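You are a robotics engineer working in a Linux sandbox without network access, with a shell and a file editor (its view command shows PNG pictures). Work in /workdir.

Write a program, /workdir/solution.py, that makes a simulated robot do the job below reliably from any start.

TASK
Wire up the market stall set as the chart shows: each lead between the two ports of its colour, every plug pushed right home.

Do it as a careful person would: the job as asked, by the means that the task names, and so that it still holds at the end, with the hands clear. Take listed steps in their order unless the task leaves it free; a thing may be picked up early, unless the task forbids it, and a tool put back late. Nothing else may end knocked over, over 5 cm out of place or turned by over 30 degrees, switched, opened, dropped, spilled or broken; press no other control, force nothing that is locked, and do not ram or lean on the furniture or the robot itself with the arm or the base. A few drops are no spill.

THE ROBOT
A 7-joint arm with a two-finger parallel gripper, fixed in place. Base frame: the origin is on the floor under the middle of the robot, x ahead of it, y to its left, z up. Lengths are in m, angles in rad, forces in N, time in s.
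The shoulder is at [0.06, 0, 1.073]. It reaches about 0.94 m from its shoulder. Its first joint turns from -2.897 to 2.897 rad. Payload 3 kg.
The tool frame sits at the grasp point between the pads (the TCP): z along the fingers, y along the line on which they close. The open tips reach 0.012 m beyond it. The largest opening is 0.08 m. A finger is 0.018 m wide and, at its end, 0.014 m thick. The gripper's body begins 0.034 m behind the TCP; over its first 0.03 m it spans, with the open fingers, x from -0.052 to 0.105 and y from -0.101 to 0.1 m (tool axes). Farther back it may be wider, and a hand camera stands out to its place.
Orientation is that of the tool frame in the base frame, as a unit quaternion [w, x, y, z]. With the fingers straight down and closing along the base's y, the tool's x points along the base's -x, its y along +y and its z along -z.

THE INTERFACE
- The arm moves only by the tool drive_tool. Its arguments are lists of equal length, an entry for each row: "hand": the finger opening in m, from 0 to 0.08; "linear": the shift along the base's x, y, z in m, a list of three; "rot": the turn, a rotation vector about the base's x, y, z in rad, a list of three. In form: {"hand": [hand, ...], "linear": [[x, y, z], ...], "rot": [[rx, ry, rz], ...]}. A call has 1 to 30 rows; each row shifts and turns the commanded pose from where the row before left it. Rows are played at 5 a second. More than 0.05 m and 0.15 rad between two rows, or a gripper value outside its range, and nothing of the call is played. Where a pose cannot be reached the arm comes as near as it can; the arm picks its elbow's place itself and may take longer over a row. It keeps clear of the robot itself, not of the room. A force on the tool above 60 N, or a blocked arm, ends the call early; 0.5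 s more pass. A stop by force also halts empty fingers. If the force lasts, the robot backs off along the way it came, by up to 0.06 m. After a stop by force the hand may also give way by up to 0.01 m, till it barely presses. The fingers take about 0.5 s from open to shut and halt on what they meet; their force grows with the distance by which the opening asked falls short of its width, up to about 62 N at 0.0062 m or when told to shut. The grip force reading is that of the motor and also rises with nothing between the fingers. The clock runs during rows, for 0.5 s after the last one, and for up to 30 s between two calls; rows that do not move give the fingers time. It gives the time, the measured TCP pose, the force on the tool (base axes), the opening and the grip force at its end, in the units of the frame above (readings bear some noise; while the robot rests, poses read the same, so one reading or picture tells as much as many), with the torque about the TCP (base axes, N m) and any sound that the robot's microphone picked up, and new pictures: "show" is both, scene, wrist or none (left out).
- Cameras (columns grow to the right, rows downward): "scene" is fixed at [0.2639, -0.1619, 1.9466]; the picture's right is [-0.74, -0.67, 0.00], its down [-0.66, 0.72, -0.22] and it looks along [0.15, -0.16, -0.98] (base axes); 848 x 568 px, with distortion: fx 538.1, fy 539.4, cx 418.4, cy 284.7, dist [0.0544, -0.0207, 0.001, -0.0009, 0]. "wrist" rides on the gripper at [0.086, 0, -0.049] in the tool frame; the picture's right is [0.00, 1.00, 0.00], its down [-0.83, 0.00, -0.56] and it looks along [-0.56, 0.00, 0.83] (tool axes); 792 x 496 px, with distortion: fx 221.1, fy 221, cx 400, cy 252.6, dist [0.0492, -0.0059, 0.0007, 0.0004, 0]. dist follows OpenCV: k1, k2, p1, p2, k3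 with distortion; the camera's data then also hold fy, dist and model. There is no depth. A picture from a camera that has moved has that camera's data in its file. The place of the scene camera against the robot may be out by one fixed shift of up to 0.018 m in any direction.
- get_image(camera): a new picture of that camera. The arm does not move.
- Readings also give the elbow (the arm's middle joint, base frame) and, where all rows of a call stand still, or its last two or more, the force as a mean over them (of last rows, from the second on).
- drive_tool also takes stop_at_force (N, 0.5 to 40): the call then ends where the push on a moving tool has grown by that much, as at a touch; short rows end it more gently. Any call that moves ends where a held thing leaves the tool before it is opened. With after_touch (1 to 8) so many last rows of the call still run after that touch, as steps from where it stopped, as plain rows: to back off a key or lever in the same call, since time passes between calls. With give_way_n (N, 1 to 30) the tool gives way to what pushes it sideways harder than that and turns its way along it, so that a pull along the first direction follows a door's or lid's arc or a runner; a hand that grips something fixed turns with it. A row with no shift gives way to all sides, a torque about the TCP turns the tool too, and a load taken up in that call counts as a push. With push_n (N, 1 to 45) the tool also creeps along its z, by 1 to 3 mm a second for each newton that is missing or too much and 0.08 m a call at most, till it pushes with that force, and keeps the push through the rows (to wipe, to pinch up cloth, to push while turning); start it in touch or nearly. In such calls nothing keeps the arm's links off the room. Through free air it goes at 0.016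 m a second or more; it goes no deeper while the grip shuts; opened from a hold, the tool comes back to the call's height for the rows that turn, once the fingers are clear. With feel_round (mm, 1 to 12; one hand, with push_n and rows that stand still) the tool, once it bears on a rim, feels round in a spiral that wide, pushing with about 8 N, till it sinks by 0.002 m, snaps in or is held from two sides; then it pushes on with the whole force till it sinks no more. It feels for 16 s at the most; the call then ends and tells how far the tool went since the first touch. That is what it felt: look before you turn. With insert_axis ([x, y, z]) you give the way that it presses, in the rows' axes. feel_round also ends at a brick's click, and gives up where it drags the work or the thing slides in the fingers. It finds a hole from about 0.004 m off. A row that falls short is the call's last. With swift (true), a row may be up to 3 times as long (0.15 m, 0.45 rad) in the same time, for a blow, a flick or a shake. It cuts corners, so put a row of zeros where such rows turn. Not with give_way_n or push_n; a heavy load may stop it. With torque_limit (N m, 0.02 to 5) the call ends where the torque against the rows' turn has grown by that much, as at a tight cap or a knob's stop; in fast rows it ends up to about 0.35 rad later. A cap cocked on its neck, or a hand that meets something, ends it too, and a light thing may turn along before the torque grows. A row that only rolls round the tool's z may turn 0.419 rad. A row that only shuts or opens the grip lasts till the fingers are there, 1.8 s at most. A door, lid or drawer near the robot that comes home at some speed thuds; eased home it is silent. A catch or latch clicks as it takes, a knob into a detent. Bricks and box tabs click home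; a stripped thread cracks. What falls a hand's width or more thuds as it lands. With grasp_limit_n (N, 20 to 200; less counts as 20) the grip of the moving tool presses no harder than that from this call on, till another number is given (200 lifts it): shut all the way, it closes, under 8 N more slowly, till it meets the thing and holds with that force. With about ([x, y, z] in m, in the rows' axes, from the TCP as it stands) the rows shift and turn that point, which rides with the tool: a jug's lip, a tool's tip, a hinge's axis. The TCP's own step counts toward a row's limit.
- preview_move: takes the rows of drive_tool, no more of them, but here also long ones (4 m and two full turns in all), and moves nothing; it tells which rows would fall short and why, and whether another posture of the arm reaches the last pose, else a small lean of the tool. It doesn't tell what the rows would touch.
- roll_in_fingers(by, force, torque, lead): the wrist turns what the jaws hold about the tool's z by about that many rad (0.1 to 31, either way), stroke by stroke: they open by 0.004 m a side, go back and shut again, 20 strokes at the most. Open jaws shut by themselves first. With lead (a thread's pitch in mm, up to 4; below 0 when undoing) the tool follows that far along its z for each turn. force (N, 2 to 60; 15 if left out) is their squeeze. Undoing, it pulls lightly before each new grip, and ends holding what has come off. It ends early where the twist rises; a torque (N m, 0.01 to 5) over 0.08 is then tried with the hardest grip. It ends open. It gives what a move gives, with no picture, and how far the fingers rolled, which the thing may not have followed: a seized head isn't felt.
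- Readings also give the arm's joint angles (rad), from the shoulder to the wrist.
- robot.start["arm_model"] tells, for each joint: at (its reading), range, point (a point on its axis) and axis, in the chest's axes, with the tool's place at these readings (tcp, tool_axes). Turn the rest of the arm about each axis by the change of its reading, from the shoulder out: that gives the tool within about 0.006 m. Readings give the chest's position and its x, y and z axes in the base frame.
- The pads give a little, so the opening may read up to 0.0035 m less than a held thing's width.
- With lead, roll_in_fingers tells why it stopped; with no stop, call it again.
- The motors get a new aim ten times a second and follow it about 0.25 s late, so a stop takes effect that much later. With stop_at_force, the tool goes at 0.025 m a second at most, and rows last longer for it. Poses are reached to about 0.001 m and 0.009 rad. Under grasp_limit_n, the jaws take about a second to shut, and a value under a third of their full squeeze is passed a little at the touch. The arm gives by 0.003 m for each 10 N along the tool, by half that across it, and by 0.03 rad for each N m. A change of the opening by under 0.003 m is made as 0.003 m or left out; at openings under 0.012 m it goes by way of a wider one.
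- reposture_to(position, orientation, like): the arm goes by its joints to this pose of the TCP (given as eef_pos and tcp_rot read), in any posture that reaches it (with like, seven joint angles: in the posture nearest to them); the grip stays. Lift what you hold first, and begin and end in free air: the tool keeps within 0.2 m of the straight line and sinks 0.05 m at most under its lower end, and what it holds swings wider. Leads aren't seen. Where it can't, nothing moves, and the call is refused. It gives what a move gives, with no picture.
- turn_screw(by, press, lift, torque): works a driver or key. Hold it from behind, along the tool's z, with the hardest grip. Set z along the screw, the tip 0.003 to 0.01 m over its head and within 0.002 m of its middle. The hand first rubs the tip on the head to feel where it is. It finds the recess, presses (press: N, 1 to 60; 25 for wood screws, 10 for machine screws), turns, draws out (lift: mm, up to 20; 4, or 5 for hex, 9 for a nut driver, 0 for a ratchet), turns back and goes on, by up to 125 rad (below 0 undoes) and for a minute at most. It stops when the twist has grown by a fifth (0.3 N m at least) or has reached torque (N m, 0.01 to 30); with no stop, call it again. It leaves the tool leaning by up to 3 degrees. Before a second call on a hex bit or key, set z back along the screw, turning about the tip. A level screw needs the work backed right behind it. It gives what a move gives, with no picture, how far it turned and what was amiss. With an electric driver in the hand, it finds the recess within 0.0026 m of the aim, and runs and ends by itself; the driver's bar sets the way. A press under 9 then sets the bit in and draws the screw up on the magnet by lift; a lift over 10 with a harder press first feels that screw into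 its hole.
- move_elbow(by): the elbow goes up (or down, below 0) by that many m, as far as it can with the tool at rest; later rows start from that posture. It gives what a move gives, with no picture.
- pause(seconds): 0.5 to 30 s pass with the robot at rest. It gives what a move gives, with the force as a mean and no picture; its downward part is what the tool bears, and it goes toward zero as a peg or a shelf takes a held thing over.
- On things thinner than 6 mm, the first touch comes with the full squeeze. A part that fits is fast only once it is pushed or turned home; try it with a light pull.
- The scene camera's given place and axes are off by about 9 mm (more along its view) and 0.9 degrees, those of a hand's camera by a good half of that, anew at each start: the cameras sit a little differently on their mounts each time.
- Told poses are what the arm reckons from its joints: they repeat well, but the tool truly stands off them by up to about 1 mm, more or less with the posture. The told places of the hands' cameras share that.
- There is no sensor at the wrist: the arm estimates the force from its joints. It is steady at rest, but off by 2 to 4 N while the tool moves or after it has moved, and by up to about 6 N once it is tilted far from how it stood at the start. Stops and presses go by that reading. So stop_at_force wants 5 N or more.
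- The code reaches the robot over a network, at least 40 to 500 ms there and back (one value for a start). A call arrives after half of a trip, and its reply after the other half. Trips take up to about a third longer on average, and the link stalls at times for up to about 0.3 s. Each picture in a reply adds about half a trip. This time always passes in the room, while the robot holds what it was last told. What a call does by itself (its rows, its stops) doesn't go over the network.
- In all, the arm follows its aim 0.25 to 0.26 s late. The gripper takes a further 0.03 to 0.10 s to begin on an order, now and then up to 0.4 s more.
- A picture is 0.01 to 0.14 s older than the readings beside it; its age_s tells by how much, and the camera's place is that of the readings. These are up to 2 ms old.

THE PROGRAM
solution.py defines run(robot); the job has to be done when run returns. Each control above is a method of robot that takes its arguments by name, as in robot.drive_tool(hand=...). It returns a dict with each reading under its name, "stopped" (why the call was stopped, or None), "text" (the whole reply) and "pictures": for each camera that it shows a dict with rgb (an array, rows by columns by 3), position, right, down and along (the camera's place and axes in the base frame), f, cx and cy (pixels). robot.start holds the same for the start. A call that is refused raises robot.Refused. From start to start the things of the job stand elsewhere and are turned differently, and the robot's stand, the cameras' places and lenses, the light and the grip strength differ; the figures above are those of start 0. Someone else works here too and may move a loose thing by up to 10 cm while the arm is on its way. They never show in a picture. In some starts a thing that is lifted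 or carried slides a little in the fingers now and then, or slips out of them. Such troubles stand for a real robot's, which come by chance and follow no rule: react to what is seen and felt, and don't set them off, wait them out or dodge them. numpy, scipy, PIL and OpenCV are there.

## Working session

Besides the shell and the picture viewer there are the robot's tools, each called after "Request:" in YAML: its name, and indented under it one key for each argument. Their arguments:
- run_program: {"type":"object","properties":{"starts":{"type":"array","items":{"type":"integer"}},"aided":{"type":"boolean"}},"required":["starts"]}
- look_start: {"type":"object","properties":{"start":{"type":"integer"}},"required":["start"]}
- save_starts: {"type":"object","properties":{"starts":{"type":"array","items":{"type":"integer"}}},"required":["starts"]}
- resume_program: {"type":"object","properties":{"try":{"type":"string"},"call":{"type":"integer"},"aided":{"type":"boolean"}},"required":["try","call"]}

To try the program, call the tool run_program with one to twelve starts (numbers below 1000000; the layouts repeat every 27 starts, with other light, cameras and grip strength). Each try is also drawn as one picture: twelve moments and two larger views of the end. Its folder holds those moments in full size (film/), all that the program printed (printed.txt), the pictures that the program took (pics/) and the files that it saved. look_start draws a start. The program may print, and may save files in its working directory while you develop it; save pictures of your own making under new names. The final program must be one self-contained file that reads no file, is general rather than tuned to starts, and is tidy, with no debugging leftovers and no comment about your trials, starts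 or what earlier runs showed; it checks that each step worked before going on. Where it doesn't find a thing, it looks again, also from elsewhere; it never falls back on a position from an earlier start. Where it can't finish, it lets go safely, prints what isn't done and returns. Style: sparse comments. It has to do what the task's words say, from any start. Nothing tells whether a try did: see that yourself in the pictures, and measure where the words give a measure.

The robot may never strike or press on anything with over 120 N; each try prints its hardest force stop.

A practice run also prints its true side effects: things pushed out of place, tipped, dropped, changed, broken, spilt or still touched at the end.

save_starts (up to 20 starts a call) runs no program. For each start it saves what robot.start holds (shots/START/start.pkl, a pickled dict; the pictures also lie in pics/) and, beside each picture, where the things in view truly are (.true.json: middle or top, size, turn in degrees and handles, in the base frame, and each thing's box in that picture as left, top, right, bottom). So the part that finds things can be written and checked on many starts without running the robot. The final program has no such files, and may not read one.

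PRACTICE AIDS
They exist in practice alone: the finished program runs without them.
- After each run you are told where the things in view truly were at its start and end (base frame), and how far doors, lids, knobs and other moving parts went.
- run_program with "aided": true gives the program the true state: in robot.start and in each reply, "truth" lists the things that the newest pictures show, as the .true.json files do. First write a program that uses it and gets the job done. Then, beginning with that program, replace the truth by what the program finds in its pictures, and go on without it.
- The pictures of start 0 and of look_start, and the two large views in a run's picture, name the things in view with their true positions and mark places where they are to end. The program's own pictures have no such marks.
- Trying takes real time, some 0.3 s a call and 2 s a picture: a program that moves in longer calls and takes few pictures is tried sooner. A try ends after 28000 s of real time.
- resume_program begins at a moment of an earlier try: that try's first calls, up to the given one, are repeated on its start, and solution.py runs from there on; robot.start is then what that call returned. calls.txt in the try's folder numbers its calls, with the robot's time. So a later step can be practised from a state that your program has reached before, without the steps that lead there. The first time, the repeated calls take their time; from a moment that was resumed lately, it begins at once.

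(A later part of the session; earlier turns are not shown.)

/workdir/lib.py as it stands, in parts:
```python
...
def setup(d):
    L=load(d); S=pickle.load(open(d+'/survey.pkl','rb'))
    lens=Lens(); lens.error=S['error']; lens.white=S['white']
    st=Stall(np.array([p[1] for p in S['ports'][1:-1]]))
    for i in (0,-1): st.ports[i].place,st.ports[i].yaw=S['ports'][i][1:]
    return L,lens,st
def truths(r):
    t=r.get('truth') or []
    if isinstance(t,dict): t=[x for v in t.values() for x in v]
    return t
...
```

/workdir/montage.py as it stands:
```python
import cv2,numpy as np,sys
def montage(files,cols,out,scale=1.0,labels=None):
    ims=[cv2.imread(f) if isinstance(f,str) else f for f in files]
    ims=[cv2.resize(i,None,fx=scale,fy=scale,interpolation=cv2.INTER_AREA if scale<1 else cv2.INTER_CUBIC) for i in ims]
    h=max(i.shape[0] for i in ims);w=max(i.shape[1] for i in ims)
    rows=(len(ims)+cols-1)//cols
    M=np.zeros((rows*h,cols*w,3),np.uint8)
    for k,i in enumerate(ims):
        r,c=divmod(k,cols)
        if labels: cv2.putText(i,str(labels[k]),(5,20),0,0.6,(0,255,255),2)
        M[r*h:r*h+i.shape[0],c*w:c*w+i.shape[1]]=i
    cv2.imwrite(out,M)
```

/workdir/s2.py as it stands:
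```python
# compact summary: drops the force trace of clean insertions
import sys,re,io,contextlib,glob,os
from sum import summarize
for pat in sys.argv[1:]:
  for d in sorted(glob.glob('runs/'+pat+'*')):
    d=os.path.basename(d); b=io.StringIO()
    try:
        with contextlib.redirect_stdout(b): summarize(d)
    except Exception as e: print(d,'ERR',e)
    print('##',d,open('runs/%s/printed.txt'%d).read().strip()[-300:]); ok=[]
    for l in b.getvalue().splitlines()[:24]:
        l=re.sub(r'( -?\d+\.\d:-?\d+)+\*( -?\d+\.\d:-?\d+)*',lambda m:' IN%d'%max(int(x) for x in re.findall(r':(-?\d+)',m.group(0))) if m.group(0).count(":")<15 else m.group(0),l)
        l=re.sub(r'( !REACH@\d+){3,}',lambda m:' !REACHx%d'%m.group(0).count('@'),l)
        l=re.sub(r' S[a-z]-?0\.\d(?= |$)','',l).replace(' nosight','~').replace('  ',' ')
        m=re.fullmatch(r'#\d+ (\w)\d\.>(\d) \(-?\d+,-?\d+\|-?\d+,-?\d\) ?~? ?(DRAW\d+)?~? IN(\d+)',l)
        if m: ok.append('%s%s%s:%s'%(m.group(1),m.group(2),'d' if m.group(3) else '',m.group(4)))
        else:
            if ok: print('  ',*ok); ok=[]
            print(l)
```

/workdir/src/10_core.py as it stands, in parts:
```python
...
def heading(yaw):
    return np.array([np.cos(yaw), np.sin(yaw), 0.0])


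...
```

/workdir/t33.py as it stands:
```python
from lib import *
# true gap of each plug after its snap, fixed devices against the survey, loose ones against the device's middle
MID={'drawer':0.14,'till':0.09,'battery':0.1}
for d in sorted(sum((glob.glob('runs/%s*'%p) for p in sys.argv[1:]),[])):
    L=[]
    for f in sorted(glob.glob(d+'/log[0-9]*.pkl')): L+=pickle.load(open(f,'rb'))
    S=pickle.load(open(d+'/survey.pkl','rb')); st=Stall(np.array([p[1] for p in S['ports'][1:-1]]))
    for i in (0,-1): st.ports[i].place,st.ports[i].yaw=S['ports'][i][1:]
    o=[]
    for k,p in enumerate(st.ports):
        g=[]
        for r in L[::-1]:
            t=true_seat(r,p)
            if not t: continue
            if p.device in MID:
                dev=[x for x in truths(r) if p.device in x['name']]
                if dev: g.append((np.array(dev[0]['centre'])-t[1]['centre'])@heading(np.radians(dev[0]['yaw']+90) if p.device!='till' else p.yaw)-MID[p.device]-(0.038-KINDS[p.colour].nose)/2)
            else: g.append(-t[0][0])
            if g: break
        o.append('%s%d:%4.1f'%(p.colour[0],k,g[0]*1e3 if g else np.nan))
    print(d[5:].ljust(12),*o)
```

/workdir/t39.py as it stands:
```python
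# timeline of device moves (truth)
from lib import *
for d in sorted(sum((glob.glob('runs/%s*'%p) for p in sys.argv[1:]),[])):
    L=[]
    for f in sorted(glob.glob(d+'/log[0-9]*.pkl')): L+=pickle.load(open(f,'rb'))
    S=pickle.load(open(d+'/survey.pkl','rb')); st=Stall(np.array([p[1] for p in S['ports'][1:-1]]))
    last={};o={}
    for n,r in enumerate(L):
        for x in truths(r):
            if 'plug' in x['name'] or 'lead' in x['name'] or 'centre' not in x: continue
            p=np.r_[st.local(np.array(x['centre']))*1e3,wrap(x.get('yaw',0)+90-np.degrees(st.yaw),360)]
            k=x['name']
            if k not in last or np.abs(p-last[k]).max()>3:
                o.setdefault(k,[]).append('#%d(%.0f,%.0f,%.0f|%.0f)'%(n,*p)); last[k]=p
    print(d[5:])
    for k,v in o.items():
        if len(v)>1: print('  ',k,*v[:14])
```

Request:
run_program:
  starts: [2025,2026,2028,2029,2030,2031,2033,2034,2035,2036,2037,2042]
  aided: true

```text
start 2025: the program ran to its end; ended at 810 s after 281 calls; force stops 0; side effects: none; picture: runs/052_start2025/film.png
truly, at the start (base frame, m): orange lead middle [0.667, 0.024, 0.748]; orange plug middle [0.783, -0.007, 0.751], turned -123.0 degrees; orange plug middle [0.746, -0.083, 0.752], turned -130.0 degrees; blue lead middle [0.637, -0.022, 0.746]; blue plug middle [0.708, -0.128, 0.749], turned -168.0 degrees; blue plug middle [0.623, -0.145, 0.749], turned -162.0 degrees; green lead middle [0.433, -0.212, 0.746]; green plug middle [0.559, -0.202, 0.749], turned -106.0 degrees; green plug middle [0.536, -0.285, 0.749], turned -106.0 degrees; yellow lead middle [0.277, -0.36, 0.746]; yellow plug middle [0.404, -0.348, 0.751], turned -104.0 degrees; yellow plug middle [0.382, -0.432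, 0.751], turned -104.0 degrees; red lead middle [0.189, -0.217, 0.744]; red plug middle [0.307, -0.262, 0.75], turned -131.0 degrees; red plug middle [0.251, -0.327, 0.75], turned -130.0 degrees; battery pack middle [0.335, -0.74, 0.827], turned -150.0 degrees
truly, at the end (base frame, m): orange lead middle [0.73, -0.011, 0.762]; orange plug middle [0.859, -0.04, 0.784], turned -126.0 degrees; orange plug middle [0.774, -0.139, 0.784], turned -139.0 degrees; blue lead middle [0.611, -0.126, 0.764]; blue plug middle [0.728, -0.177, 0.784], turned -139.0 degrees; blue plug middle [0.641, -0.253, 0.784], turned -139.0 degrees; green lead middle [0.453, -0.268, 0.763]; green plug middle [0.596, -0.292, 0.784], turned -138.0 degrees; green plug middle [0.46, -0.411, 0.783], turned -139.0 degrees; yellow lead middle [0.397, -0.328, 0.758]; yellow plug middle [0.552, -0.333, 0.783], turned -140.0 degrees; yellow plug middle [0.382, -0.481, 0.784], turned -139.0 degrees; red lead middle [0.231, -0.505, 0.761]; red plug middle [0.336, -0.519, 0.783], turned -139.0 degrees; red plug middle [0.3, -0.636, 0.784], turned -143.0 degrees; battery pack middle [0.335, -0.752, 0.827], turned -144.0 degrees

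start 2026: the program ran to its end; ended at 711 s after 249 calls; force stops 0; side effects: none; picture: runs/052_start2026/film.png
truly, at the start (base frame, m): orange lead middle [0.633, 0.212, 0.745]; orange plug middle [0.722, 0.142, 0.75], turned -133.0 degrees; orange plug middle [0.664, 0.079, 0.75], turned -133.0 degrees; blue lead middle [0.48, 0.114, 0.745]; blue plug middle [0.602, 0.143, 0.747], turned -96.0 degrees; blue plug middle [0.593, 0.058, 0.747], turned -96.0 degrees; green lead middle [0.531, 0.026, 0.749]; green plug middle [0.655, 0.003, 0.747], turned -122.0 degrees; green plug middle [0.61, -0.07, 0.747], turned -122.0 degrees; yellow lead middle [0.361, -0.14, 0.745]; yellow plug middle [0.5, -0.123, 0.75], turned -103.0 degrees; yellow plug middle [0.454, -0.215, 0.75], turned -100.0 degrees; red lead middle [0.295, -0.229, 0.746]; red plug middle [0.412, -0.177, 0.748], turned -84.0 degrees; red plug middle [0.415, -0.262, 0.748], turned -87.0 degrees; battery pack middle [0.493, -0.573, 0.826], turned -132.0 degrees
truly, at the end (base frame, m): orange lead middle [0.728, 0.25, 0.762]; orange plug middle [0.839, 0.227, 0.782], turned -116.0 degrees; orange plug middle [0.783, 0.115, 0.782], turned -121.0 degrees; blue lead middle [0.622, 0.079, 0.762]; blue plug middle [0.751, 0.064, 0.782], turned -120.0 degrees; blue plug middle [0.69, -0.027, 0.782], turned -125.0 degrees; green lead middle [0.514, -0.107, 0.764]; green plug middle [0.655, -0.077, 0.782], turned -121.0 degrees; green plug middle [0.57, -0.242, 0.782], turned -120.0 degrees; yellow lead middle [0.479, -0.176, 0.76]; yellow plug middle [0.623, -0.127, 0.782], turned -124.0 degrees; yellow plug middle [0.519, -0.334, 0.782], turned -121.0 degrees; red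 lead middle [0.364, -0.362, 0.763]; red plug middle [0.487, -0.385, 0.783], turned -120.0 degrees; red plug middle [0.435, -0.467, 0.782], turned -132.0 degrees; battery pack middle [0.493, -0.573, 0.826], turned -132.0 degrees

start 2028: the program ran to its end; ended at 685 s after 252 calls; force stops 0; side effects: none; picture: runs/052_start2028/film.png
truly, at the start (base frame, m): orange lead middle [0.38, 0.268, 0.733]; orange plug middle [0.492, 0.33, 0.739], turned -81.0 degrees; orange plug middle [0.505, 0.245, 0.739], turned -81.0 degrees; blue lead middle [0.465, 0.239, 0.734]; blue plug middle [0.577, 0.296, 0.736], turned -83.0 degrees; blue plug middle [0.587, 0.21, 0.736], turned -83.0 degrees; green lead middle [0.418, -0.02, 0.736]; green plug middle [0.504, 0.07, 0.736], turned -64.0 degrees; green plug middle [0.544, -0.007, 0.737], turned -67.0 degrees; yellow lead middle [0.414, -0.045, 0.734]; yellow plug middle [0.542, -0.077, 0.739], turned -124.0 degrees; yellow plug middle [0.485, -0.143, 0.739], turned -117.0 degrees; red lead middle [0.402, -0.179, 0.734]; red plug middle [0.525, -0.205, 0.737], turned -122.0 degrees; red plug middle [0.479, -0.278, 0.737], turned -122.0 degrees
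truly, at the end (base frame, m): orange lead middle [0.602, 0.376, 0.75]; orange plug middle [0.73, 0.415, 0.771], turned -101.0 degrees; orange plug middle [0.702, 0.283, 0.772], turned -103.0 degrees; blue lead middle [0.559, 0.194, 0.751]; blue plug middle [0.685, 0.225, 0.771], turned -103.0 degrees; blue plug middle [0.659, 0.114, 0.771], turned -104.0 degrees; green lead middle [0.514, -0.005, 0.75]; green plug middle [0.645, 0.056, 0.771], turned -104.0 degrees; green plug middle [0.6, -0.119, 0.771], turned -105.0 degrees; yellow lead middle [0.5, -0.086, 0.749]; yellow plug middle [0.632, -0.003, 0.771], turned -104.0 degrees; yellow plug middle [0.578, -0.222, 0.771], turned -104.0 degrees; red lead middle [0.432, -0.291, 0.751]; red plug middle [0.562, -0.28, 0.772], turned -104.0 degrees; red plug middle [0.526, -0.366, 0.771], turned -108.0 degrees; stall till middle [0.747, 0.03, 0.86], turned -104.0 degrees

start 2029: the program ran to its end; ended at 768 s after 258 calls; force stops 0; side effects: none; picture: runs/052_start2029/film.png
truly, at the start (base frame, m): orange lead middle [0.536, 0.571, 0.746]; orange plug middle [0.65, 0.515, 0.751], turned -135.0 degrees; orange plug middle [0.589, 0.455, 0.751], turned -135.0 degrees; blue lead middle [0.551, 0.403, 0.75]; blue plug middle [0.664, 0.442, 0.749], turned -87.0 degrees; blue plug middle [0.669, 0.357, 0.749], turned -87.0 degrees; green lead middle [0.453, 0.237, 0.746]; green plug middle [0.579, 0.232, 0.749], turned -112.0 degrees; green plug middle [0.547, 0.153, 0.749], turned -112.0 degrees; yellow lead middle [0.479, 0.001, 0.746]; yellow plug middle [0.6, 0.039, 0.751], turned -93.0 degrees; yellow plug middle [0.596, -0.047, 0.751], turned -93.0 degrees; red lead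 middle [0.381, -0.04, 0.747]; red plug middle [0.496, -0.092, 0.75], turned -135.0 degrees; red plug middle [0.436, -0.154, 0.75], turned -135.0 degrees
truly, at the end (base frame, m): orange lead middle [0.619, 0.471, 0.762]; orange plug middle [0.756, 0.52, 0.784], turned -88.0 degrees; orange plug middle [0.712, 0.386, 0.784], turned -97.0 degrees; blue lead middle [0.585, 0.29, 0.768]; blue plug middle [0.703, 0.327, 0.784], turned -97.0 degrees; blue plug middle [0.69, 0.213, 0.783], turned -97.0 degrees; green lead middle [0.562, 0.075, 0.763]; green plug middle [0.683, 0.153, 0.783], turned -97.0 degrees; green plug middle [0.662, -0.026, 0.783], turned -97.0 degrees; yellow lead middle [0.558, -0.005, 0.762]; yellow plug middle [0.678, 0.093, 0.784], turned -96.0 degrees; yellow plug middle [0.652, -0.131, 0.784], turned -97.0 degrees; red lead middle [0.522, -0.238, 0.763]; red plug middle [0.644, -0.19, 0.784], turned -96.0 degrees; red plug middle [0.632, -0.29, 0.784], turned -86.0 degrees; stall till middle [0.788, 0.141, 0.873], turned -97.0 degrees

start 2030: the program ran to its end; ended at 819 s after 267 calls; force stops 0; side effects: none; picture: runs/052_start2030/film.png
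truly, at the start (base frame, m): orange lead middle [0.481, 0.335, 0.736]; orange plug middle [0.608, 0.338, 0.741], turned -109.0 degrees; orange plug middle [0.58, 0.256, 0.741], turned -109.0 degrees; blue lead middle [0.485, 0.127, 0.736]; blue plug middle [0.601, 0.175, 0.738], turned -87.0 degrees; blue plug middle [0.605, 0.089, 0.738], turned -87.0 degrees; green lead middle [0.555, 0.121, 0.74]; green plug middle [0.668, 0.17, 0.739], turned -87.0 degrees; green plug middle [0.672, 0.084, 0.738], turned -87.0 degrees; yellow lead middle [0.456, 0.007, 0.737]; yellow plug middle [0.585, -0.031, 0.741], turned -126.0 degrees; yellow plug middle [0.517, -0.104, 0.742], turned -129.0 degrees; red lead middle [0.491, -0.116, 0.736]; red plug middle [0.611, -0.079, 0.739], turned -99.0 degrees; red plug middle [0.608, -0.166, 0.739], turned -92.0 degrees
truly, at the end (base frame, m): orange lead middle [0.664, 0.412, 0.752]; orange plug middle [0.79, 0.458, 0.773], turned -99.0 degrees; orange plug middle [0.769, 0.325, 0.773], turned -99.0 degrees; blue lead middle [0.634, 0.227, 0.753]; blue plug middle [0.758, 0.266, 0.773], turned -99.0 degrees; blue plug middle [0.737, 0.147, 0.774], turned -99.0 degrees; green lead middle [0.607, 0.017, 0.756]; green plug middle [0.728, 0.087, 0.773], turned -97.0 degrees; green plug middle [0.703, -0.085, 0.773], turned -99.0 degrees; yellow lead middle [0.606, -0.099, 0.756]; yellow plug middle [0.722, 0.027, 0.773], turned -97.0 degrees; yellow plug middle [0.688, -0.189, 0.774], turned -99.0 degrees; red lead middle [0.597, -0.271, 0.752]; red plug middle [0.677, -0.248, 0.773], turned -100.0 degrees; red plug middle [0.73, -0.353, 0.773], turned -105.0 degrees; battery pack middle [0.83, -0.422, 0.817], turned -105.0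 degrees

start 2031: the program ran to its end; ended at 692 s after 272 calls; force stops 0; side effects: none; picture: runs/052_start2031/film.png
truly, at the start (base frame, m): orange lead middle [0.561, 0.506, 0.742]; orange plug middle [0.688, 0.495, 0.747], turned -115.0 degrees; orange plug middle [0.652, 0.417, 0.747], turned -115.0 degrees; blue lead middle [0.462, 0.345, 0.742]; blue plug middle [0.585, 0.321, 0.744], turned -121.0 degrees; blue plug middle [0.541, 0.248, 0.744], turned -121.0 degrees; green lead middle [0.446, 0.197, 0.742]; green plug middle [0.571, 0.18, 0.744], turned -118.0 degrees; green plug middle [0.53, 0.104, 0.744], turned -118.0 degrees; yellow lead middle [0.481, -0.031, 0.742]; yellow plug middle [0.603, 0.005, 0.747], turned -94.0 degrees; yellow plug middle [0.598, -0.081, 0.747], turned -94.0 degrees; red lead middle [0.33, -0.198, 0.741]; red plug middle [0.428, -0.12, 0.745], turned -72.0 degrees; red plug middle [0.456, -0.202, 0.745], turned -72.0 degrees
truly, at the end (base frame, m): orange lead middle [0.626, 0.451, 0.757]; orange plug middle [0.763, 0.486, 0.779], turned -98.0 degrees; orange plug middle [0.716, 0.362, 0.779], turned -99.0 degrees; blue lead middle [0.583, 0.267, 0.759]; blue plug middle [0.705, 0.303, 0.779], turned -99.0 degrees; blue plug middle [0.688, 0.19, 0.779], turned -99.0 degrees; green lead middle [0.555, 0.057, 0.759]; green plug middle [0.679, 0.13, 0.779], turned -99.0 degrees; green plug middle [0.652, -0.048, 0.779], turned -99.0 degrees; yellow lead middle [0.547, -0.024, 0.757]; yellow plug middle [0.672, 0.07, 0.779], turned -98.0 degrees; yellow plug middle [0.638, -0.152, 0.779], turned -99.0 degrees; red lead middle [0.515, -0.255, 0.759]; red plug middle [0.627, -0.211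, 0.779], turned -98.0 degrees; red plug middle [0.632, -0.323, 0.779], turned -105.0 degrees; battery pack middle [0.732, -0.392, 0.823], turned -105.0 degrees

start 2033: the program ran to its end; ended at 964 s after 357 calls; force stops 0; side effects: none; picture: runs/052_start2033/film.png
truly, at the start (base frame, m): orange lead middle [0.405, 0.346, 0.738]; orange plug middle [0.514, 0.412, 0.744], turned -79.0 degrees; orange plug middle [0.532, 0.328, 0.744], turned -79.0 degrees; blue lead middle [0.507, 0.326, 0.742]; blue plug middle [0.636, 0.36, 0.741], turned -112.0 degrees; blue plug middle [0.603, 0.28, 0.741], turned -112.0 degrees; green lead middle [0.445, 0.108, 0.739]; green plug middle [0.555, 0.169, 0.741], turned -81.0 degrees; green plug middle [0.569, 0.084, 0.741], turned -81.0 degrees; yellow lead middle [0.413, -0.041, 0.739]; yellow plug middle [0.523, 0.032, 0.744], turned -71.0 degrees; yellow plug middle [0.534, -0.052, 0.744], turned -73.0 degrees; red lead middle [0.458, -0.167, 0.739]; red plug middle [0.585, -0.181, 0.742], turned -119.0 degrees; red plug middle [0.544, -0.258, 0.742], turned -117.0 degrees
truly, at the end (base frame, m): orange lead middle [0.618, 0.475, 0.754]; orange plug middle [0.742, 0.526, 0.776], turned -102.0 degrees; orange plug middle [0.723, 0.387, 0.776], turned -96.0 degrees; blue lead middle [0.6, 0.248, 0.76]; blue plug middle [0.715, 0.328, 0.776], turned -96.0 degrees; blue plug middle [0.704, 0.214, 0.776], turned -96.0 degrees; green lead middle [0.577, 0.076, 0.755]; green plug middle [0.698, 0.155, 0.776], turned -96.0 degrees; green plug middle [0.679, -0.025, 0.776], turned -96.0 degrees; yellow lead middle [0.573, -0.007, 0.755]; yellow plug middle [0.693, 0.095, 0.776],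 turned -96.0 degrees; yellow plug middle [0.67, -0.13, 0.776], turned -96.0 degrees; red lead middle [0.587, -0.249, 0.754]; red plug middle [0.662, -0.19, 0.776], turned -96.0 degrees; red plug middle [0.735, -0.296, 0.776], turned -102.0 degrees

start 2034: the program ran to its end; ended at 674 s after 282 calls; force stops 0; side effects: none; picture: runs/052_start2034/film.png
truly, at the start (base frame, m): orange lead middle [0.461, 0.445, 0.75]; orange plug middle [0.568, 0.514, 0.754], turned -77.0 degrees; orange plug middle [0.588, 0.43, 0.754], turned -77.0 degrees; blue lead middle [0.429, 0.294, 0.749]; blue plug middle [0.55, 0.328, 0.752], turned -95.0 degrees; blue plug middle [0.544, 0.242, 0.752], turned -95.0 degrees; green lead middle [0.437, 0.088, 0.75]; green plug middle [0.519, 0.184, 0.752], turned -60.0 degrees; green plug middle [0.561, 0.11, 0.752], turned -62.0 degrees; yellow lead middle [0.45, 0.026, 0.751]; yellow plug middle [0.577, 0.043, 0.754], turned -102.0 degrees; yellow plug middle [0.557, -0.041, 0.754], turned -103.0 degrees; red lead middle [0.416, -0.161, 0.75]; red plug middle [0.542, -0.168, 0.753], turned -113.0 degrees; red plug middle [0.508, -0.247, 0.753], turned -113.0 degrees
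truly, at the end (base frame, m): orange lead middle [0.522, 0.467, 0.765]; orange plug middle [0.628, 0.545, 0.787], turned -89.0 degrees; orange plug middle [0.649, 0.406, 0.787], turned -91.0 degrees; blue lead middle [0.545, 0.288, 0.767]; blue plug middle [0.647, 0.345, 0.787], turned -90.0 degrees; blue plug middle [0.674, 0.233, 0.787], turned -96.0 degrees; green lead middle [0.546, 0.09, 0.766]; green plug middle [0.667, 0.173, 0.787], turned -96.0 degrees; green plug middle [0.646, -0.01, 0.787], turned -91.0 degrees; yellow lead middle [0.547, 0.007, 0.768]; yellow plug middle [0.663, 0.113, 0.787], turned -96.0 degrees; yellow plug middle [0.647, -0.115, 0.787], turned -90.0 degrees; red lead middle [0.532, -0.236, 0.766]; red plug middle [0.645, -0.175, 0.787], turned -90.0 degrees; red plug middle [0.649, -0.28, 0.787], turned -76.0 degrees; stall till middle [0.772, 0.162, 0.876], turned -96.0 degrees

start 2035: the program ran to its end; ended at 1086 s after 336 calls; force stops 0; side effects: none; picture: runs/052_start2035/film.png
truly, at the start (base frame, m): orange lead middle [0.515, 0.455, 0.74]; orange plug middle [0.642, 0.466, 0.745], turned -105.0 degrees; orange plug middle [0.62, 0.383, 0.745], turned -105.0 degrees; blue lead middle [0.511, 0.202, 0.74]; blue plug middle [0.613, 0.276, 0.742], turned -74.0 degrees; blue plug middle [0.637, 0.193, 0.742], turned -74.0 degrees; green lead middle [0.478, 0.062, 0.74]; green plug middle [0.588, 0.124, 0.742], turned -81.0 degrees; green plug middle [0.601, 0.039, 0.742], turned -81.0 degrees; yellow lead middle [0.467, -0.161, 0.74]; yellow plug middle [0.585, -0.135, 0.745], turned -99.0 degrees; yellow plug middle [0.572, -0.22, 0.745], turned -99.0 degrees; red lead middle [0.301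, -0.07, 0.737]; red plug middle [0.426, -0.085, 0.743], turned -116.0 degrees; red plug middle [0.386, -0.162, 0.743], turned -117.0 degrees
truly, at the end (base frame, m): orange lead middle [0.589, 0.398, 0.756]; orange plug middle [0.725, 0.44, 0.777], turned -88.0 degrees; orange plug middle [0.684, 0.316, 0.777], turned -98.0 degrees; blue lead middle [0.553, 0.213, 0.757]; blue plug middle [0.673, 0.257, 0.777], turned -98.0 degrees; blue plug middle [0.662, 0.142, 0.777], turned -98.0 degrees; green lead middle [0.528, 0.011, 0.756]; green plug middle [0.653, 0.083, 0.777], turned -98.0 degrees; green plug middle [0.623, -0.095, 0.777], turned -98.0 degrees; yellow lead middle [0.524, -0.072, 0.757]; yellow plug middle [0.647, 0.023, 0.777], turned -98.0 degrees; yellow plug middle [0.61, -0.199, 0.777], turned -99.0 degrees; red lead middle [0.463, -0.28, 0.756]; red plug middle [0.6, -0.258, 0.777], turned -98.0 degrees; red plug middle [0.55, -0.35, 0.777], turned -96.0 degrees; stall till middle [0.757, 0.068, 0.866], turned -98.0 degrees

start 2036: the program ran to its end; ended at 647 s after 276 calls; force stops 0; side effects: none; picture: runs/052_start2036/film.png
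truly, at the start (base frame, m): orange lead middle [0.665, -0.061, 0.739]; orange plug middle [0.731, -0.171, 0.744], turned -169.0 degrees; orange plug middle [0.646, -0.187, 0.744], turned -169.0 degrees; blue lead middle [0.61, -0.192, 0.739]; blue plug middle [0.706, -0.274, 0.741], turned -151.0 degrees; blue plug middle [0.631, -0.316, 0.741], turned -150.0 degrees; green lead middle [0.335, -0.398, 0.739]; green plug middle [0.463, -0.411, 0.741], turned -116.0 degrees; green plug middle [0.42, -0.489, 0.741], turned -113.0 degrees; yellow lead middle [0.264, -0.458, 0.74]; yellow plug middle [0.348, -0.562, 0.744], turned -155.0 degrees; yellow plug middle [0.268, -0.576, 0.744], turned -156.0 degrees; red lead middle [0.165, -0.505, 0.74]; red plug middle [0.226, -0.61, 0.742], turned -172.0 degrees; red plug middle [0.142, -0.634, 0.742], turned -172.0 degrees
truly, at the end (base frame, m): orange lead middle [0.74, -0.181, 0.754]; orange plug middle [0.865, -0.241, 0.776], turned -139.0 degrees; orange plug middle [0.748, -0.312, 0.776], turned -144.0 degrees; blue lead middle [0.586, -0.283, 0.756]; blue plug middle [0.698, -0.345, 0.776], turned -144.0 degrees; blue plug middle [0.605, -0.412, 0.776], turned -144.0 degrees; green lead middle [0.433, -0.417, 0.757]; green plug middle [0.556, -0.447, 0.776], turned -143.0 degrees; green plug middle [0.41, -0.551, 0.776], turned -145.0 degrees; yellow lead middle [0.348, -0.474, 0.755]; yellow plug middle [0.508, -0.484, 0.776], turned -143.0 degrees; yellow plug middle [0.325, -0.614, 0.776], turned -145.0 degrees; red lead middle [0.213, -0.58, 0.758]; red plug middle [0.275, -0.648, 0.776], turned -144.0 degrees; red plug middle [0.192, -0.723, 0.776], turned -144.0 degrees; stall till middle [0.617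, -0.532, 0.865], turned -144.0 degrees

start 2037: the program ran to its end; ended at 661 s after 273 calls; force stops 0; side effects: none; picture: runs/052_start2037/film.png
truly, at the start (base frame, m): orange lead middle [0.287, 0.646, 0.752]; orange plug middle [0.405, 0.692, 0.756], turned -89.0 degrees; orange plug middle [0.407, 0.606, 0.756], turned -89.0 degrees; blue lead middle [0.345, 0.53, 0.751]; blue plug middle [0.471, 0.535, 0.754], turned -108.0 degrees; blue plug middle [0.445, 0.453, 0.754], turned -108.0 degrees; green lead middle [0.39, 0.37, 0.751]; green plug middle [0.516, 0.37, 0.754], turned -110.0 degrees; green plug middle [0.487, 0.29, 0.754], turned -110.0 degrees; yellow lead middle [0.394, 0.098, 0.752]; yellow plug middle [0.476, 0.196, 0.756], turned -59.0 degrees; yellow plug middle [0.519, 0.122, 0.756], turned -59.0 degrees; red lead middle [0.42, -0.068, 0.752]; red plug middle [0.532, -0.01, 0.755], turned -82.0 degrees; red plug middle [0.543, -0.095, 0.755], turned -82.0 degrees
truly, at the end (base frame, m): orange lead middle [0.381, 0.593, 0.767]; orange plug middle [0.465, 0.681, 0.789], turned -81.0 degrees; orange plug middle [0.523, 0.563, 0.789], turned -79.0 degrees; blue lead middle [0.431, 0.424, 0.769]; blue plug middle [0.533, 0.504, 0.789], turned -79.0 degrees; blue plug middle [0.556, 0.392, 0.789], turned -80.0 degrees; green lead middle [0.473, 0.223, 0.769]; green plug middle [0.566, 0.333, 0.789], turned -79.0 degrees; green plug middle [0.599, 0.155, 0.789], turned -80.0 degrees; yellow lead middle [0.494, 0.143, 0.767]; yellow plug middle [0.579, 0.274, 0.789], turned -78.0 degrees; yellow plug middle [0.621, 0.053, 0.789], turned -79.0 degrees; red lead middle [0.536, -0.087, 0.768]; red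 plug middle [0.631, -0.007, 0.789], turned -79.0 degrees; red plug middle [0.663, -0.105, 0.789], turned -68.0 degrees; battery pack middle [0.784, -0.099, 0.833], turned -68.0 degrees

start 2042: the program ran to its end; ended at 658 s after 253 calls; force stops 0; side effects: none; picture: runs/052_start2042/film.png
truly, at the start (base frame, m): orange lead middle [0.474, 0.664, 0.749]; orange plug middle [0.598, 0.634, 0.754], turned -123.0 degrees; orange plug middle [0.551, 0.562, 0.754], turned -123.0 degrees; blue lead middle [0.485, 0.511, 0.749]; blue plug middle [0.61, 0.503, 0.752], turned -114.0 degrees; blue plug middle [0.576, 0.424, 0.752], turned -114.0 degrees; green lead middle [0.445, 0.183, 0.749]; green plug middle [0.54, 0.266, 0.752], turned -69.0 degrees; green plug middle [0.57, 0.185, 0.752], turned -69.0 degrees; yellow lead middle [0.515, 0.068, 0.749]; yellow plug middle [0.636, 0.028, 0.754], turned -128.0 degrees; yellow plug middle [0.584, -0.04, 0.754], turned -128.0 degrees; red lead middle [0.359, 0.067, 0.749]; red plug middle [0.483, 0.053, 0.753], turned -116.0 degrees; red plug middle [0.446, -0.025, 0.753], turned -116.0 degrees
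truly, at the end (base frame, m): orange lead middle [0.54, 0.568, 0.765]; orange plug middle [0.656, 0.641, 0.787], turned -87.0 degrees; orange plug middle [0.657, 0.497, 0.787], turned -89.0 degrees; blue lead middle [0.542, 0.376, 0.766]; blue plug middle [0.656, 0.438, 0.786], turned -89.0 degrees; blue plug middle [0.659, 0.321, 0.786], turned -89.0 degrees; green lead middle [0.549, 0.172, 0.765]; green plug middle [0.661, 0.261, 0.787], turned -88.0 degrees; green plug middle [0.661, 0.082, 0.786], turned -90.0 degrees; yellow lead middle [0.555, 0.087, 0.766]; yellow plug middle [0.664, 0.201, 0.787], turned -87.0 degrees; yellow plug middle [0.664, -0.023, 0.787], turned -89.0 degrees; red lead middle [0.564, -0.143, 0.766]; red plug middle [0.663, -0.083, 0.787], turned -89.0 degrees; red plug middle [0.694, -0.189, 0.787], turned -100.0 degrees; battery pack middle [0.8, -0.247, 0.831], turned -100.0 degrees
```

```bash
cd /workdir; cp -r src src_052; python s2.py 052 | cut -c1-330; python t33.py 052; python t39.py 052 | cut -c1-300 | grep -B1 "^  "
```

```text
## 052_start2025 
#24 r0.>9 (-216,-203|8,3) D16/D4 IN18
   r8:21 o1:28 o0:19
#106 y0.>7 (-49,-173|44,-1) Dkkk4/Dkkk4
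#113 y1.>7 (-49,-173|45,-0) Dkkk4/Dkkk4
#120 y2.>7 (-49,-172|45,-1) Dkkk4/c8
#128 y3.>5 (-98,-102|40,2) 
#135 y4.>5 (-99,-102|41,4) SHIFTc [-142. -79.]
   y5:17 y7:23
#183 g0.>6 (-60,40|34,-0) Dkk11/Dkk11 IN18
   g4:20 b2:24 b3:19
#260 i0 END oobbgygyrr 809.6 267
## 052_start2026 
   o0:19
#41 o0.>1 (-97,227|-28,0) noprev UNW IN23
   r9:16 r8:26
#107 y0 !REACH@107 UNW.>5 (-137,-33|18,5) IN16
   y7:24 g6:21
#169 g0.>4 (-66,155|45,1) Dk4/Dk4 IN18
   b3:17 b2:22
#232 i0 END oobbgygyrr 711.1 239
## 052_start2028 
   o0:17
#39 o0.>1 (-176,240|-57,3) D14/Dkkk4
#46 o1.>1 (-177,240|-57,3) D13/b4 SHIFTb [-167. 340.]
   o1d:20 r9:11 r8:21
#115 g0.>6 (-96,-3|37,3) h(1.3 m0.7) IN18
   g4:17
#152 b0 !REACH@152 UNW.>3 (-106,218|20,2) IN16
   b2d:20 y5:18 y7:15
#234 i0 END oobbgygyrr 684.6 241
## 052_start2029 
   g6:28 g4:20 b3:16 b2:25 r9:16 r8:22
#140 o0.>0 (-90,438|-38,2) ~ 1.9:0 3.3:2 5.7:2 7.1:5 8.0:7 7.9:-2 7.1:-4 7.1:-1 So5.5 IN14
   o1:30 y5:17
#219 y0 !REACH@219 !REACH@220 UNW.>7 (-76,-129|-14,2) IN21
#242 i0 END oobbgygyrr 767.4 249
## 052_start2030 
   y5:17 y7:25
#63 r0..>9 (-96,-195|8,3) D150/c4 DRAW56 SHIFTc [-117. -293.]
#75 r1.>9 (-75,-296|-7,2) h(1.6 m0.7) IN9
   r8:23 g6:20 g4:17 o0:16 o1:21 b2:24
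#217 b0.>3 (-126,58|-48,2) D65/c4 DRAW47 SHIFTc [-167. 135.]
   b3:17
#249 i0 END oobbgygyrr 818.5 256
## 052_start2031 
   y7:31 y5:21
#68 r0.>9 (-185,-281|27,1) ~ 1.2:3 2.0:4 3.2:7 3.8:9 4.5:12 4.9:13 5.3:14 5.8:11 6.0:10 6.0:10 6.4:12 7.1:12 8.5:13* 9.5:13 9.5:19
   r8:26 g6:27 g4:16
#155 b0.>2 (-136,255|-22,1) -0.1:2 0.9:5 1.2:8 1.5:11 2.0:16 3.6:16 4.1:21 8.4:14* 8.4:22 8.5:28 8.5:31 8.4:34 9.1:35 9.6:33 10.1:33 10.2:32
   b3:19 o0:15
#229 o0.>1 (-85,359|-9,2) 1.8:3 2.4:4 3.0:6 3.8:8 7.0:5 7.5:13 8.1:18 9.0:22 12.9:20* 12.8:24 12.9:30 13.0:33 13.9:31 14.4:30 14.9:28 15.0:29
#256 i0 END oobbgygyrr 692.1 263
## 052_start2033 
#33 o0.>0 (-225,318|16,2) ~ 1.2:6 1.7:7 3.9:4 5.2:8 5.3:9 6.3:13 6.5:9 7.0:9 7.3:9 7.3:12 8.5:11 9.1:12 10.5:13* 11.3:14 11.3:18
#60 o0.>1 (-173,237|-67,2) D14/c4 noprev UNW DRAW90 SHIFTc [-217. 376.]
#72 o1.>1 (-157,322|-56,4) D16/Dk4 DRAW43 h(4.2 m0.7) 1.5:1 2.7:1 4.0:4 6.1:6 7.2:9 8.8:11 9.2:18 11.3:17 13.2:21* 14.1:24 16.2:25 17.6:25 17.8:22 18.1:22 18.4:19
#99 r0.>8 (-93,-264|-23,1) h(2.5 m0.6) 0.8:2 0.9:5 1.0:10 1.1:13 1.8:18 1.2:2 2.1:4 3.3:5 4.1:9 5.3:16 7.0:18 9.8:17* 9.9:24 9.9:26 10.1:29
#127 r0.>9 (-125,-347|-18,0) h(2.6 m0.7) 0.6:4 1.3:7 2.7:7 4.2:8 6.0:8 6.0:9 8.2:8 9.4:8 9.9:9 11.7:10 12.9:8 14.5:10 0.9:-2 JAB 5.7:-6 5.6:-1 5.6:-3 Sr5.7 5.0:8 5.1:9 6.5:9 7.7:11 9.2:10 10.7:10 1.5:-1 JAB 11.8:3 13.6:6 Sr5.8 4.7:8 4.8:9 5.9:10 7.8:10 8.9:10 10.3:12 11.8:11 11.8:8 12.1:10 12.6:8 12.3:8 Sr3.6
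   g4:19 g6:28 b3:17
#257 b0.>2 (-87,299|21,2) DRAW26 0.3:4 1.3:6 1.7:9 2.6:11 2.6:15 2.8:20 4.2:18 7.4:16* 7.7:23 7.8:29 7.8:31 11.8:20 12.0:20 12.3:18 12.4:17
   y7:25
#305 y0.>5 (-177,-59|24,0) D42/c4 DRAW43 SHIFTc [-167. -12.]
#315 y1.>5 (-142,16|55,4) h(1.7 m0.7) IN19
#337 i0 Sr3.9 END oobbgygyrr 964.3 344
## 052_start2034 
   o1:24
#42 o0.>0 (-96,423|11,2) 1.6:1 3.0:4 4.1:4 6.4:7 6.9:9 7.1:10 7.5:12 8.1:13 8.7:10 9.8:9 9.9:11 10.8:10 12.1:11* 12.5:14 12.4:17
   b2:29 b3:15
#111 r0.>8 (-118,-259|-23,1) h(1.8 m0.9) IN28
#132 r0.>9 (-145,-348|-34,1) h(2.0 m0.9) IN17
#155 g0.>6 (-99,20|28,3) h(1.3 m1.0) IN33
#179 g0.>4 (-142,94|41,4) ~~ 1.7:1 2.4:3 2.5:8 2.5:12 2.5:19 1.5:-0 2.1:4 2.0:11 2.0:14 1.7:1 2.5:2 4.2:5 5.4:7 5.9:9 7.5:9 9.0:9 10.0:7* 10.5:13 10.4:12 10.4:13 10.8:12 10.8:13
#218 y0.>5 (-83,-44|-15,2) ~~ L IN14
#240 y0.>7 (-100,-129|-39,2) 2.1:1 3.1:2 5.0:5 7.2:6 8.1:12 9.2:14 10.2:20 13.2:18* 13.5:26 13.5:30 13.5:33 13.5:31 13.3:34 13.4:32 13.4:33
#266 i0 END oobbgygyrr 674.4 273
## 052_start2035 
   g6:32 g4:15
#68 b0.>3 (-41,187|24,1) Dkk4/Dkk4~ IN16
   b2:27
#110 o0.>0 (-77,458|-6,1) ~ 1.7:-2 2.9:0 4.7:2 6.7:5 8.0:6 8.5:7 8.5:-1 8.6:-3 8.6:-4 So4.1 IN15
   o1:26 y7:27 y5:11
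#210 r0.>9 (-239,-200|-19,3) 1.7:1 2.1:4 2.5:7 3.0:9 4.6:10 4.9:11 5.3:13 6.0:10 6.2:10 6.6:12 6.6:8 8.0:13 9.5:14* 10.0:14 10.4:18
#236 r0.>8 push battery 0.022 0.0 0.016999999999999 push battery 0.006 0.0 -0.043 -0.0 push battery 0.006 0.0 -0.043 -0.0
#255 r1.>8 push battery 0.006 0.0 -0.043 -0.0 push battery 0.006 0.0 -0.043 -0.0 push battery 0.006 0.0 -0.043 -0.0
#274 r2.>8 (-203,-127|67,1) h(-1.7 m0.5) 1.4:3 2.0:3 3.2:5 4.3:8 4.4:11 4.7:7 5.0:-2 4.9:-3 4.9:-3 !REACH@294 UNW Sr5.5 IN31
#320 i0 END oobbgygyrr 1085.6 327
## 052_start2036 
   g6:24 g4:16
#59 b0 !REACH@59 !REACH@60 UNW.>3 (-76,217|-7,3) IN18
#87 b0.>2 (-69,304|-13,2) D100/Dkk4 !: the held thing left the tool; th FAIL SHIFTb [-108. 281.]
#96 b1.>2 (-63,309|24,3) D100/Dk4 IN30
   o0:14
#146 o0.>1 (-153,235|-32,1) D38/b4 touch
#152 o1.>1 (-156,230|-64,2) D8/Dk4 IN28
   y7:26
#195 y0.>5 (-44,-147|-33,1) Dk4/Dk4 IN16
#218 r0.>8 (-70,-277|-54,1) Dkk4/Dkk4~ IN18
#238 r0.>9 (-104,-361|-54,2) Dk4/Dk4 IN17
#258 i0 Sr1.2 END oobbgygyrr 647.3 265
## 052_start2037 
#18 r0.>8 (-112,-249|-2,3) h(3.2 m0.7) IN26
   r9:13 y7:21 y5:12 g6:26
#121 g0.>4 (-51,117|35,1) Dkk4/Dkk4 h(1.2 m0.9) IN16
#142 b0 !REACH@142 UNW.>3 (-110,222|-29,2) ~ IN13
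   b2:25
#185 o0.>0 (-106,464|-9,1) ~ 2.0:0 2.9:2 4.3:4 6.1:5 7.1:7 7.4:10 7.7:11 8.3:14 8.9:9 9.5:10 10.8:9 11.2:9 11.6:11* 12.6:11 13.0:15 13.0:18
#213 o0.>1 push drawer 0.006 0.0 -0.05 0.9760164333
#220 o1.>1 (-119,379|-6,2) 1.4:-1 2.8:1 4.0:2 6.1:5 7.5:10 8.5:12 8.9:7 8.9:0 8.9:-4 8.9:-4 So3.9 IN24
#257 i0 END oobbgygyrr 661.2 264
## 052_start2042 
   r9:16
#39 r0.>8 (-213,-107|91,1) D39/Dkkk4 IN22
   g4:16 g6:20 b3:20 b2:18
#130 o0.>0 (-71,453|-36,-1) Dkk4/Dkk4~ -0.3:5 -0.3:10 0.0:6 0.0:10 -0.1:5 -0.2:8 0.1:2 -0.2:8 1.6:2 3.1:2 5.9:2 7.3:4 10.0:3 11.7:4* 12.7:11 12.9:14
   o1:19 y7:16
#205 y0.>5 (-41,-152|-39,0) Dkk4/Dkk4 DRAW45 IN18
#237 i0 END oobbgygyrr 657.5 244
052_start2025 o0: 0.2 o1: 1.2 b2: 0.5 b3: 1.0 g4: 1.1 y5: 1.1 g6:-0.1 y7: 0.5 r8: 0.8 r9: 0.4
052_start2026 o0: 0.8 o1: 0.7 b2: 0.3 b3: 1.3 g4: 1.4 y5: 1.2 g6: 0.3 y7:-0.5 r8:-0.1 r9: 0.0
052_start2028 o0: 0.7 o1: 0.0 b2: 0.5 b3: 1.0 g4: 0.8 y5: 1.3 g6: 0.9 y7:-0.2 r8: 0.1 r9: 0.8
052_start2029 o0: 0.2 o1: 0.8 b2: 1.0 b3: 1.3 g4: 1.2 y5: 1.1 g6: 0.8 y7: 0.8 r8: 0.1 r9: 0.6
052_start2030 o0: 0.1 o1: 0.1 b2:-0.2 b3: 0.8 g4: 1.4 y5: 1.1 g6:-0.3 y7: 0.7 r8: 1.0 r9: 0.5
052_start2031 o0: 0.1 o1: 0.3 b2: 0.5 b3: 1.0 g4: 0.7 y5: 0.5 g6:-0.3 y7:-0.2 r8: 0.1 r9: 0.5
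052_start2033 o0: 0.4 o1: 0.9 b2: 1.0 b3: 0.4 g4: 0.2 y5: 0.9 g6: 0.2 y7: 0.1 r8: 0.5 r9: 3.9
052_start2034 o0:-0.8 o1:-0.3 b2:-0.1 b3:-0.2 g4: 1.1 y5: 1.3 g6:-0.9 y7:-0.6 r8:-0.0 r9: 0.3
052_start2035 o0: 0.9 o1:-0.2 b2: 0.2 b3:-0.1 g4: 0.6 y5: 0.2 g6:-0.3 y7: 0.3 r8: 0.1 r9: 0.7
052_start2036 o0: 0.7 o1: 0.1 b2: 0.3 b3:-0.1 g4: 0.1 y5: 0.1 g6:-0.1 y7: 0.5 r8: 0.5 r9:-0.2
052_start2037 o0:-0.3 o1:-0.0 b2:-0.5 b3:-0.0 g4: 1.2 y5: 1.5 g6: 0.2 y7:-0.1 r8: 0.7 r9: 0.4
052_start2042 o0:-1.0 o1: 0.4 b2: 0.1 b3: 1.6 g4: 0.5 y5: 0.5 g6: 0.2 y7: 0.8 r8: 1.0 r9: 0.5
052_start2025
   battery pack #0(151,-410,83|-11) #17(160,-418,83|-5)
--
052_start2030
   battery pack #4(137,-406,83|-18) #17(160,-413,83|-6) #91(163,-413,83|-6)
--
052_start2033
   battery pack #4(159,-381,83|-22) #24(159,-407,83|-3) #141(162,-408,83|-4) #144(166,-409,83|-4) #148(175,-412,83|-6) #164(178,-413,83|-7) #167(185,-415,83|-8) #168(176,-413,83|-6) #183(179,-414,83|-7)
--
052_start2035
   stall till #1(91,81,128|0) #206(95,80,128|0)
   battery pack #4(42,-394,83|0) #17(50,-399,83|7) #239(65,-398,83|2)
```

```bash
cd /workdir && awk '/#145 /,/#150 /' runs/052_start2033/dbg.txt | cut -c1-150; echo; awk '/#165 /,/#174 /' runs/052_start2033/dbg.txt | cut -c1-150; python - <<'E'
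from lib import *
L,lens,st=setup('runs/052_start2033')
for n in range(138,192):
    r=L[n]; dev=[x for x in truths(r) if 'battery' in x['name']]; pl=[x for x in truths(r) if x['name']=='red plug' and x['centre'][1]<-0.25]
    if dev and pl: print(n,'%.1f'%(((np.array(dev[0]['centre'])-pl[0]['centre'])@heading(np.radians(dev[0]['yaw']+90))-0.114)*1e3),r.get('heard',''),end=' | ')
print(dev)
E
```

```text
   #145 t=452.5 [ 0.7026 -0.2974  0.7829] err [-2.2  0.9  0.7] F [-9.9  6.6  1. ] w 0.0112 27.6   
      d=15.5 [12.9  1.   0.2] 8.2 -3.7 -0.7 
   #146 t=453.3 [ 0.7042 -0.2972  0.7827] err [-1.8  1.2  0.5] F [-11.5   6.    1.8] w 0.0112 28.0   
      d=16.7 [14.5  1.4  0.1] 9.7 -2.8 -1.5 
   #147 t=454.4 [ 0.6989 -0.2976  0.7823] err [ 0.  -0.4  0.1] F [-0.2  2.8 -1.4] w 0.0112 27.6   
      d=1.0 [ 0.9  0.  -0.2] -2.0 -1.4 1.7 
  JAB
   #149 t=457.0 [ 0.7164 -0.2977  0.7814] err [ 1.1  0.6 -0.8] F [ 3.5  3.6 -2.9] w 0.0112 28.6   
      d=5.0 [ 5.7  2.7 -1.2] -5.5 -2.8 3.2 
   #150 t=458.0 [ 0.7163 -0.298   0.7813] err [ 1.4  3.3 -0.9] F [ 0.   8.9 -1.2] w 0.0112 28.3   

   #165 t=494.4 [ 0.7183 -0.2985  0.7844] err [-1.9  1.  -0.5] F [-9.4  6.6 -0.6] w 0.0111 29.9   
      d=12.9 [10.7  0.9 -0.8] 10.3 -2.8 0.9 
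   #166 t=495.4 [ 0.7136 -0.2987  0.7854] err [ 0.4 -0.6  0.5] F [ 1.4  2.3 -0.7] w 0.0111 30.1   
      d=1.0 [ 1.5 -0.5  0.4] -1.1 -0.7 1.0 
  JAB
   #168 t=499.2 [ 0.7133 -0.2982  0.7851] err [-0.2 -0.   0.2] F [2.5 1.4 0.8] w 0.0112 25.4   {'heard': 'pop'}
      d=-8.5 [-8.7 -0.2  0.1] -2.4 -0.1 -0.5 pop
   #169 t=500.0 [ 0.715  -0.2991  0.7851] err [-0.9 -0.5  0.2] F [-3.   0.9 -0.4] w 0.0112 25.0   
      d=12.6 [11.8 -0.7  0. ] 2.9 1.5 0.7 
   #170 t=500.8 [ 0.7166 -0.2999  0.7853] err [-1.8 -0.7  0.4] F [-5.8  1.6 -0.3] w 0.0112 25.5   
      d=15.2 [13.6 -1.2  0.2] 5.8 1.4 0.6 
   #171 t=501.6 [ 0.7166 -0.2999  0.7853] err [0. 0. 0.] F [-2.2  1.3 -0.2] w 0.0112 25.0   
   #172 t=503.2 [ 0.7166 -0.2999  0.7853] err [ 0.  0. -0.] F [-0.62  1.11 -0.5 ] w 0.0202 0.0   
   #173 t=505.2 [ 0.7023 -0.3205  0.8203] err [ 0.6 -0.1 -0.3] F [ 0.   1.9 -0.9] w 0.0202 0.0   
   #174 t=515.7 [ 0.6441 -0.2238  0.8766] err [-0.3  0.1  0. ] F [-2.54  0.25 -0.93] w 0.0604 0.1 P  
138 6.0  | 139 6.0  | 140 6.0  | 141 4.9  | 142 5.7  | 143 5.9  | 144 5.1  | 145 4.9  | 146 5.6  | 147 11.5  | 148 6.1  | 149 6.1  | 150 6.1  | 151 6.1  | 152 6.1  | 153 6.1  | 154 6.1  | 155 6.1  | 156 6.1  | 157 6.1  | 158 6.1  | 159 6.1  | 160 5.4  | 161 5.2  | 162 4.2  | 163 4.4  | 164 4.9  | 165 5.1  | 166 9.0  | 167 0.9 snap | 168 9.3 pop | 169 7.1  | 170 4.9  | 171 4.9  | 172 4.9  | 173 4.9  | 174 4.9  | 175 4.9  | 176 4.9  | 177 4.9  | 178 4.9  | 179 4.9  | 180 4.9  | 181 5.2  | 182 4.0  | 183 4.9  | 184 4.9  | 185 3.9  | 186 4.1  | 187 3.9  | 188 4.1  | 189 3.9  | 190 3.9  | 191 3.9  | [{'name': 'battery pack', 'centre': [0.841, -0.361, 0.82], 'size': [0.16, 0.2, 0.167], 'yaw': -103.0, 'tilt': 0, 'foot_top_z': [0.736, 0.904]}]
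```

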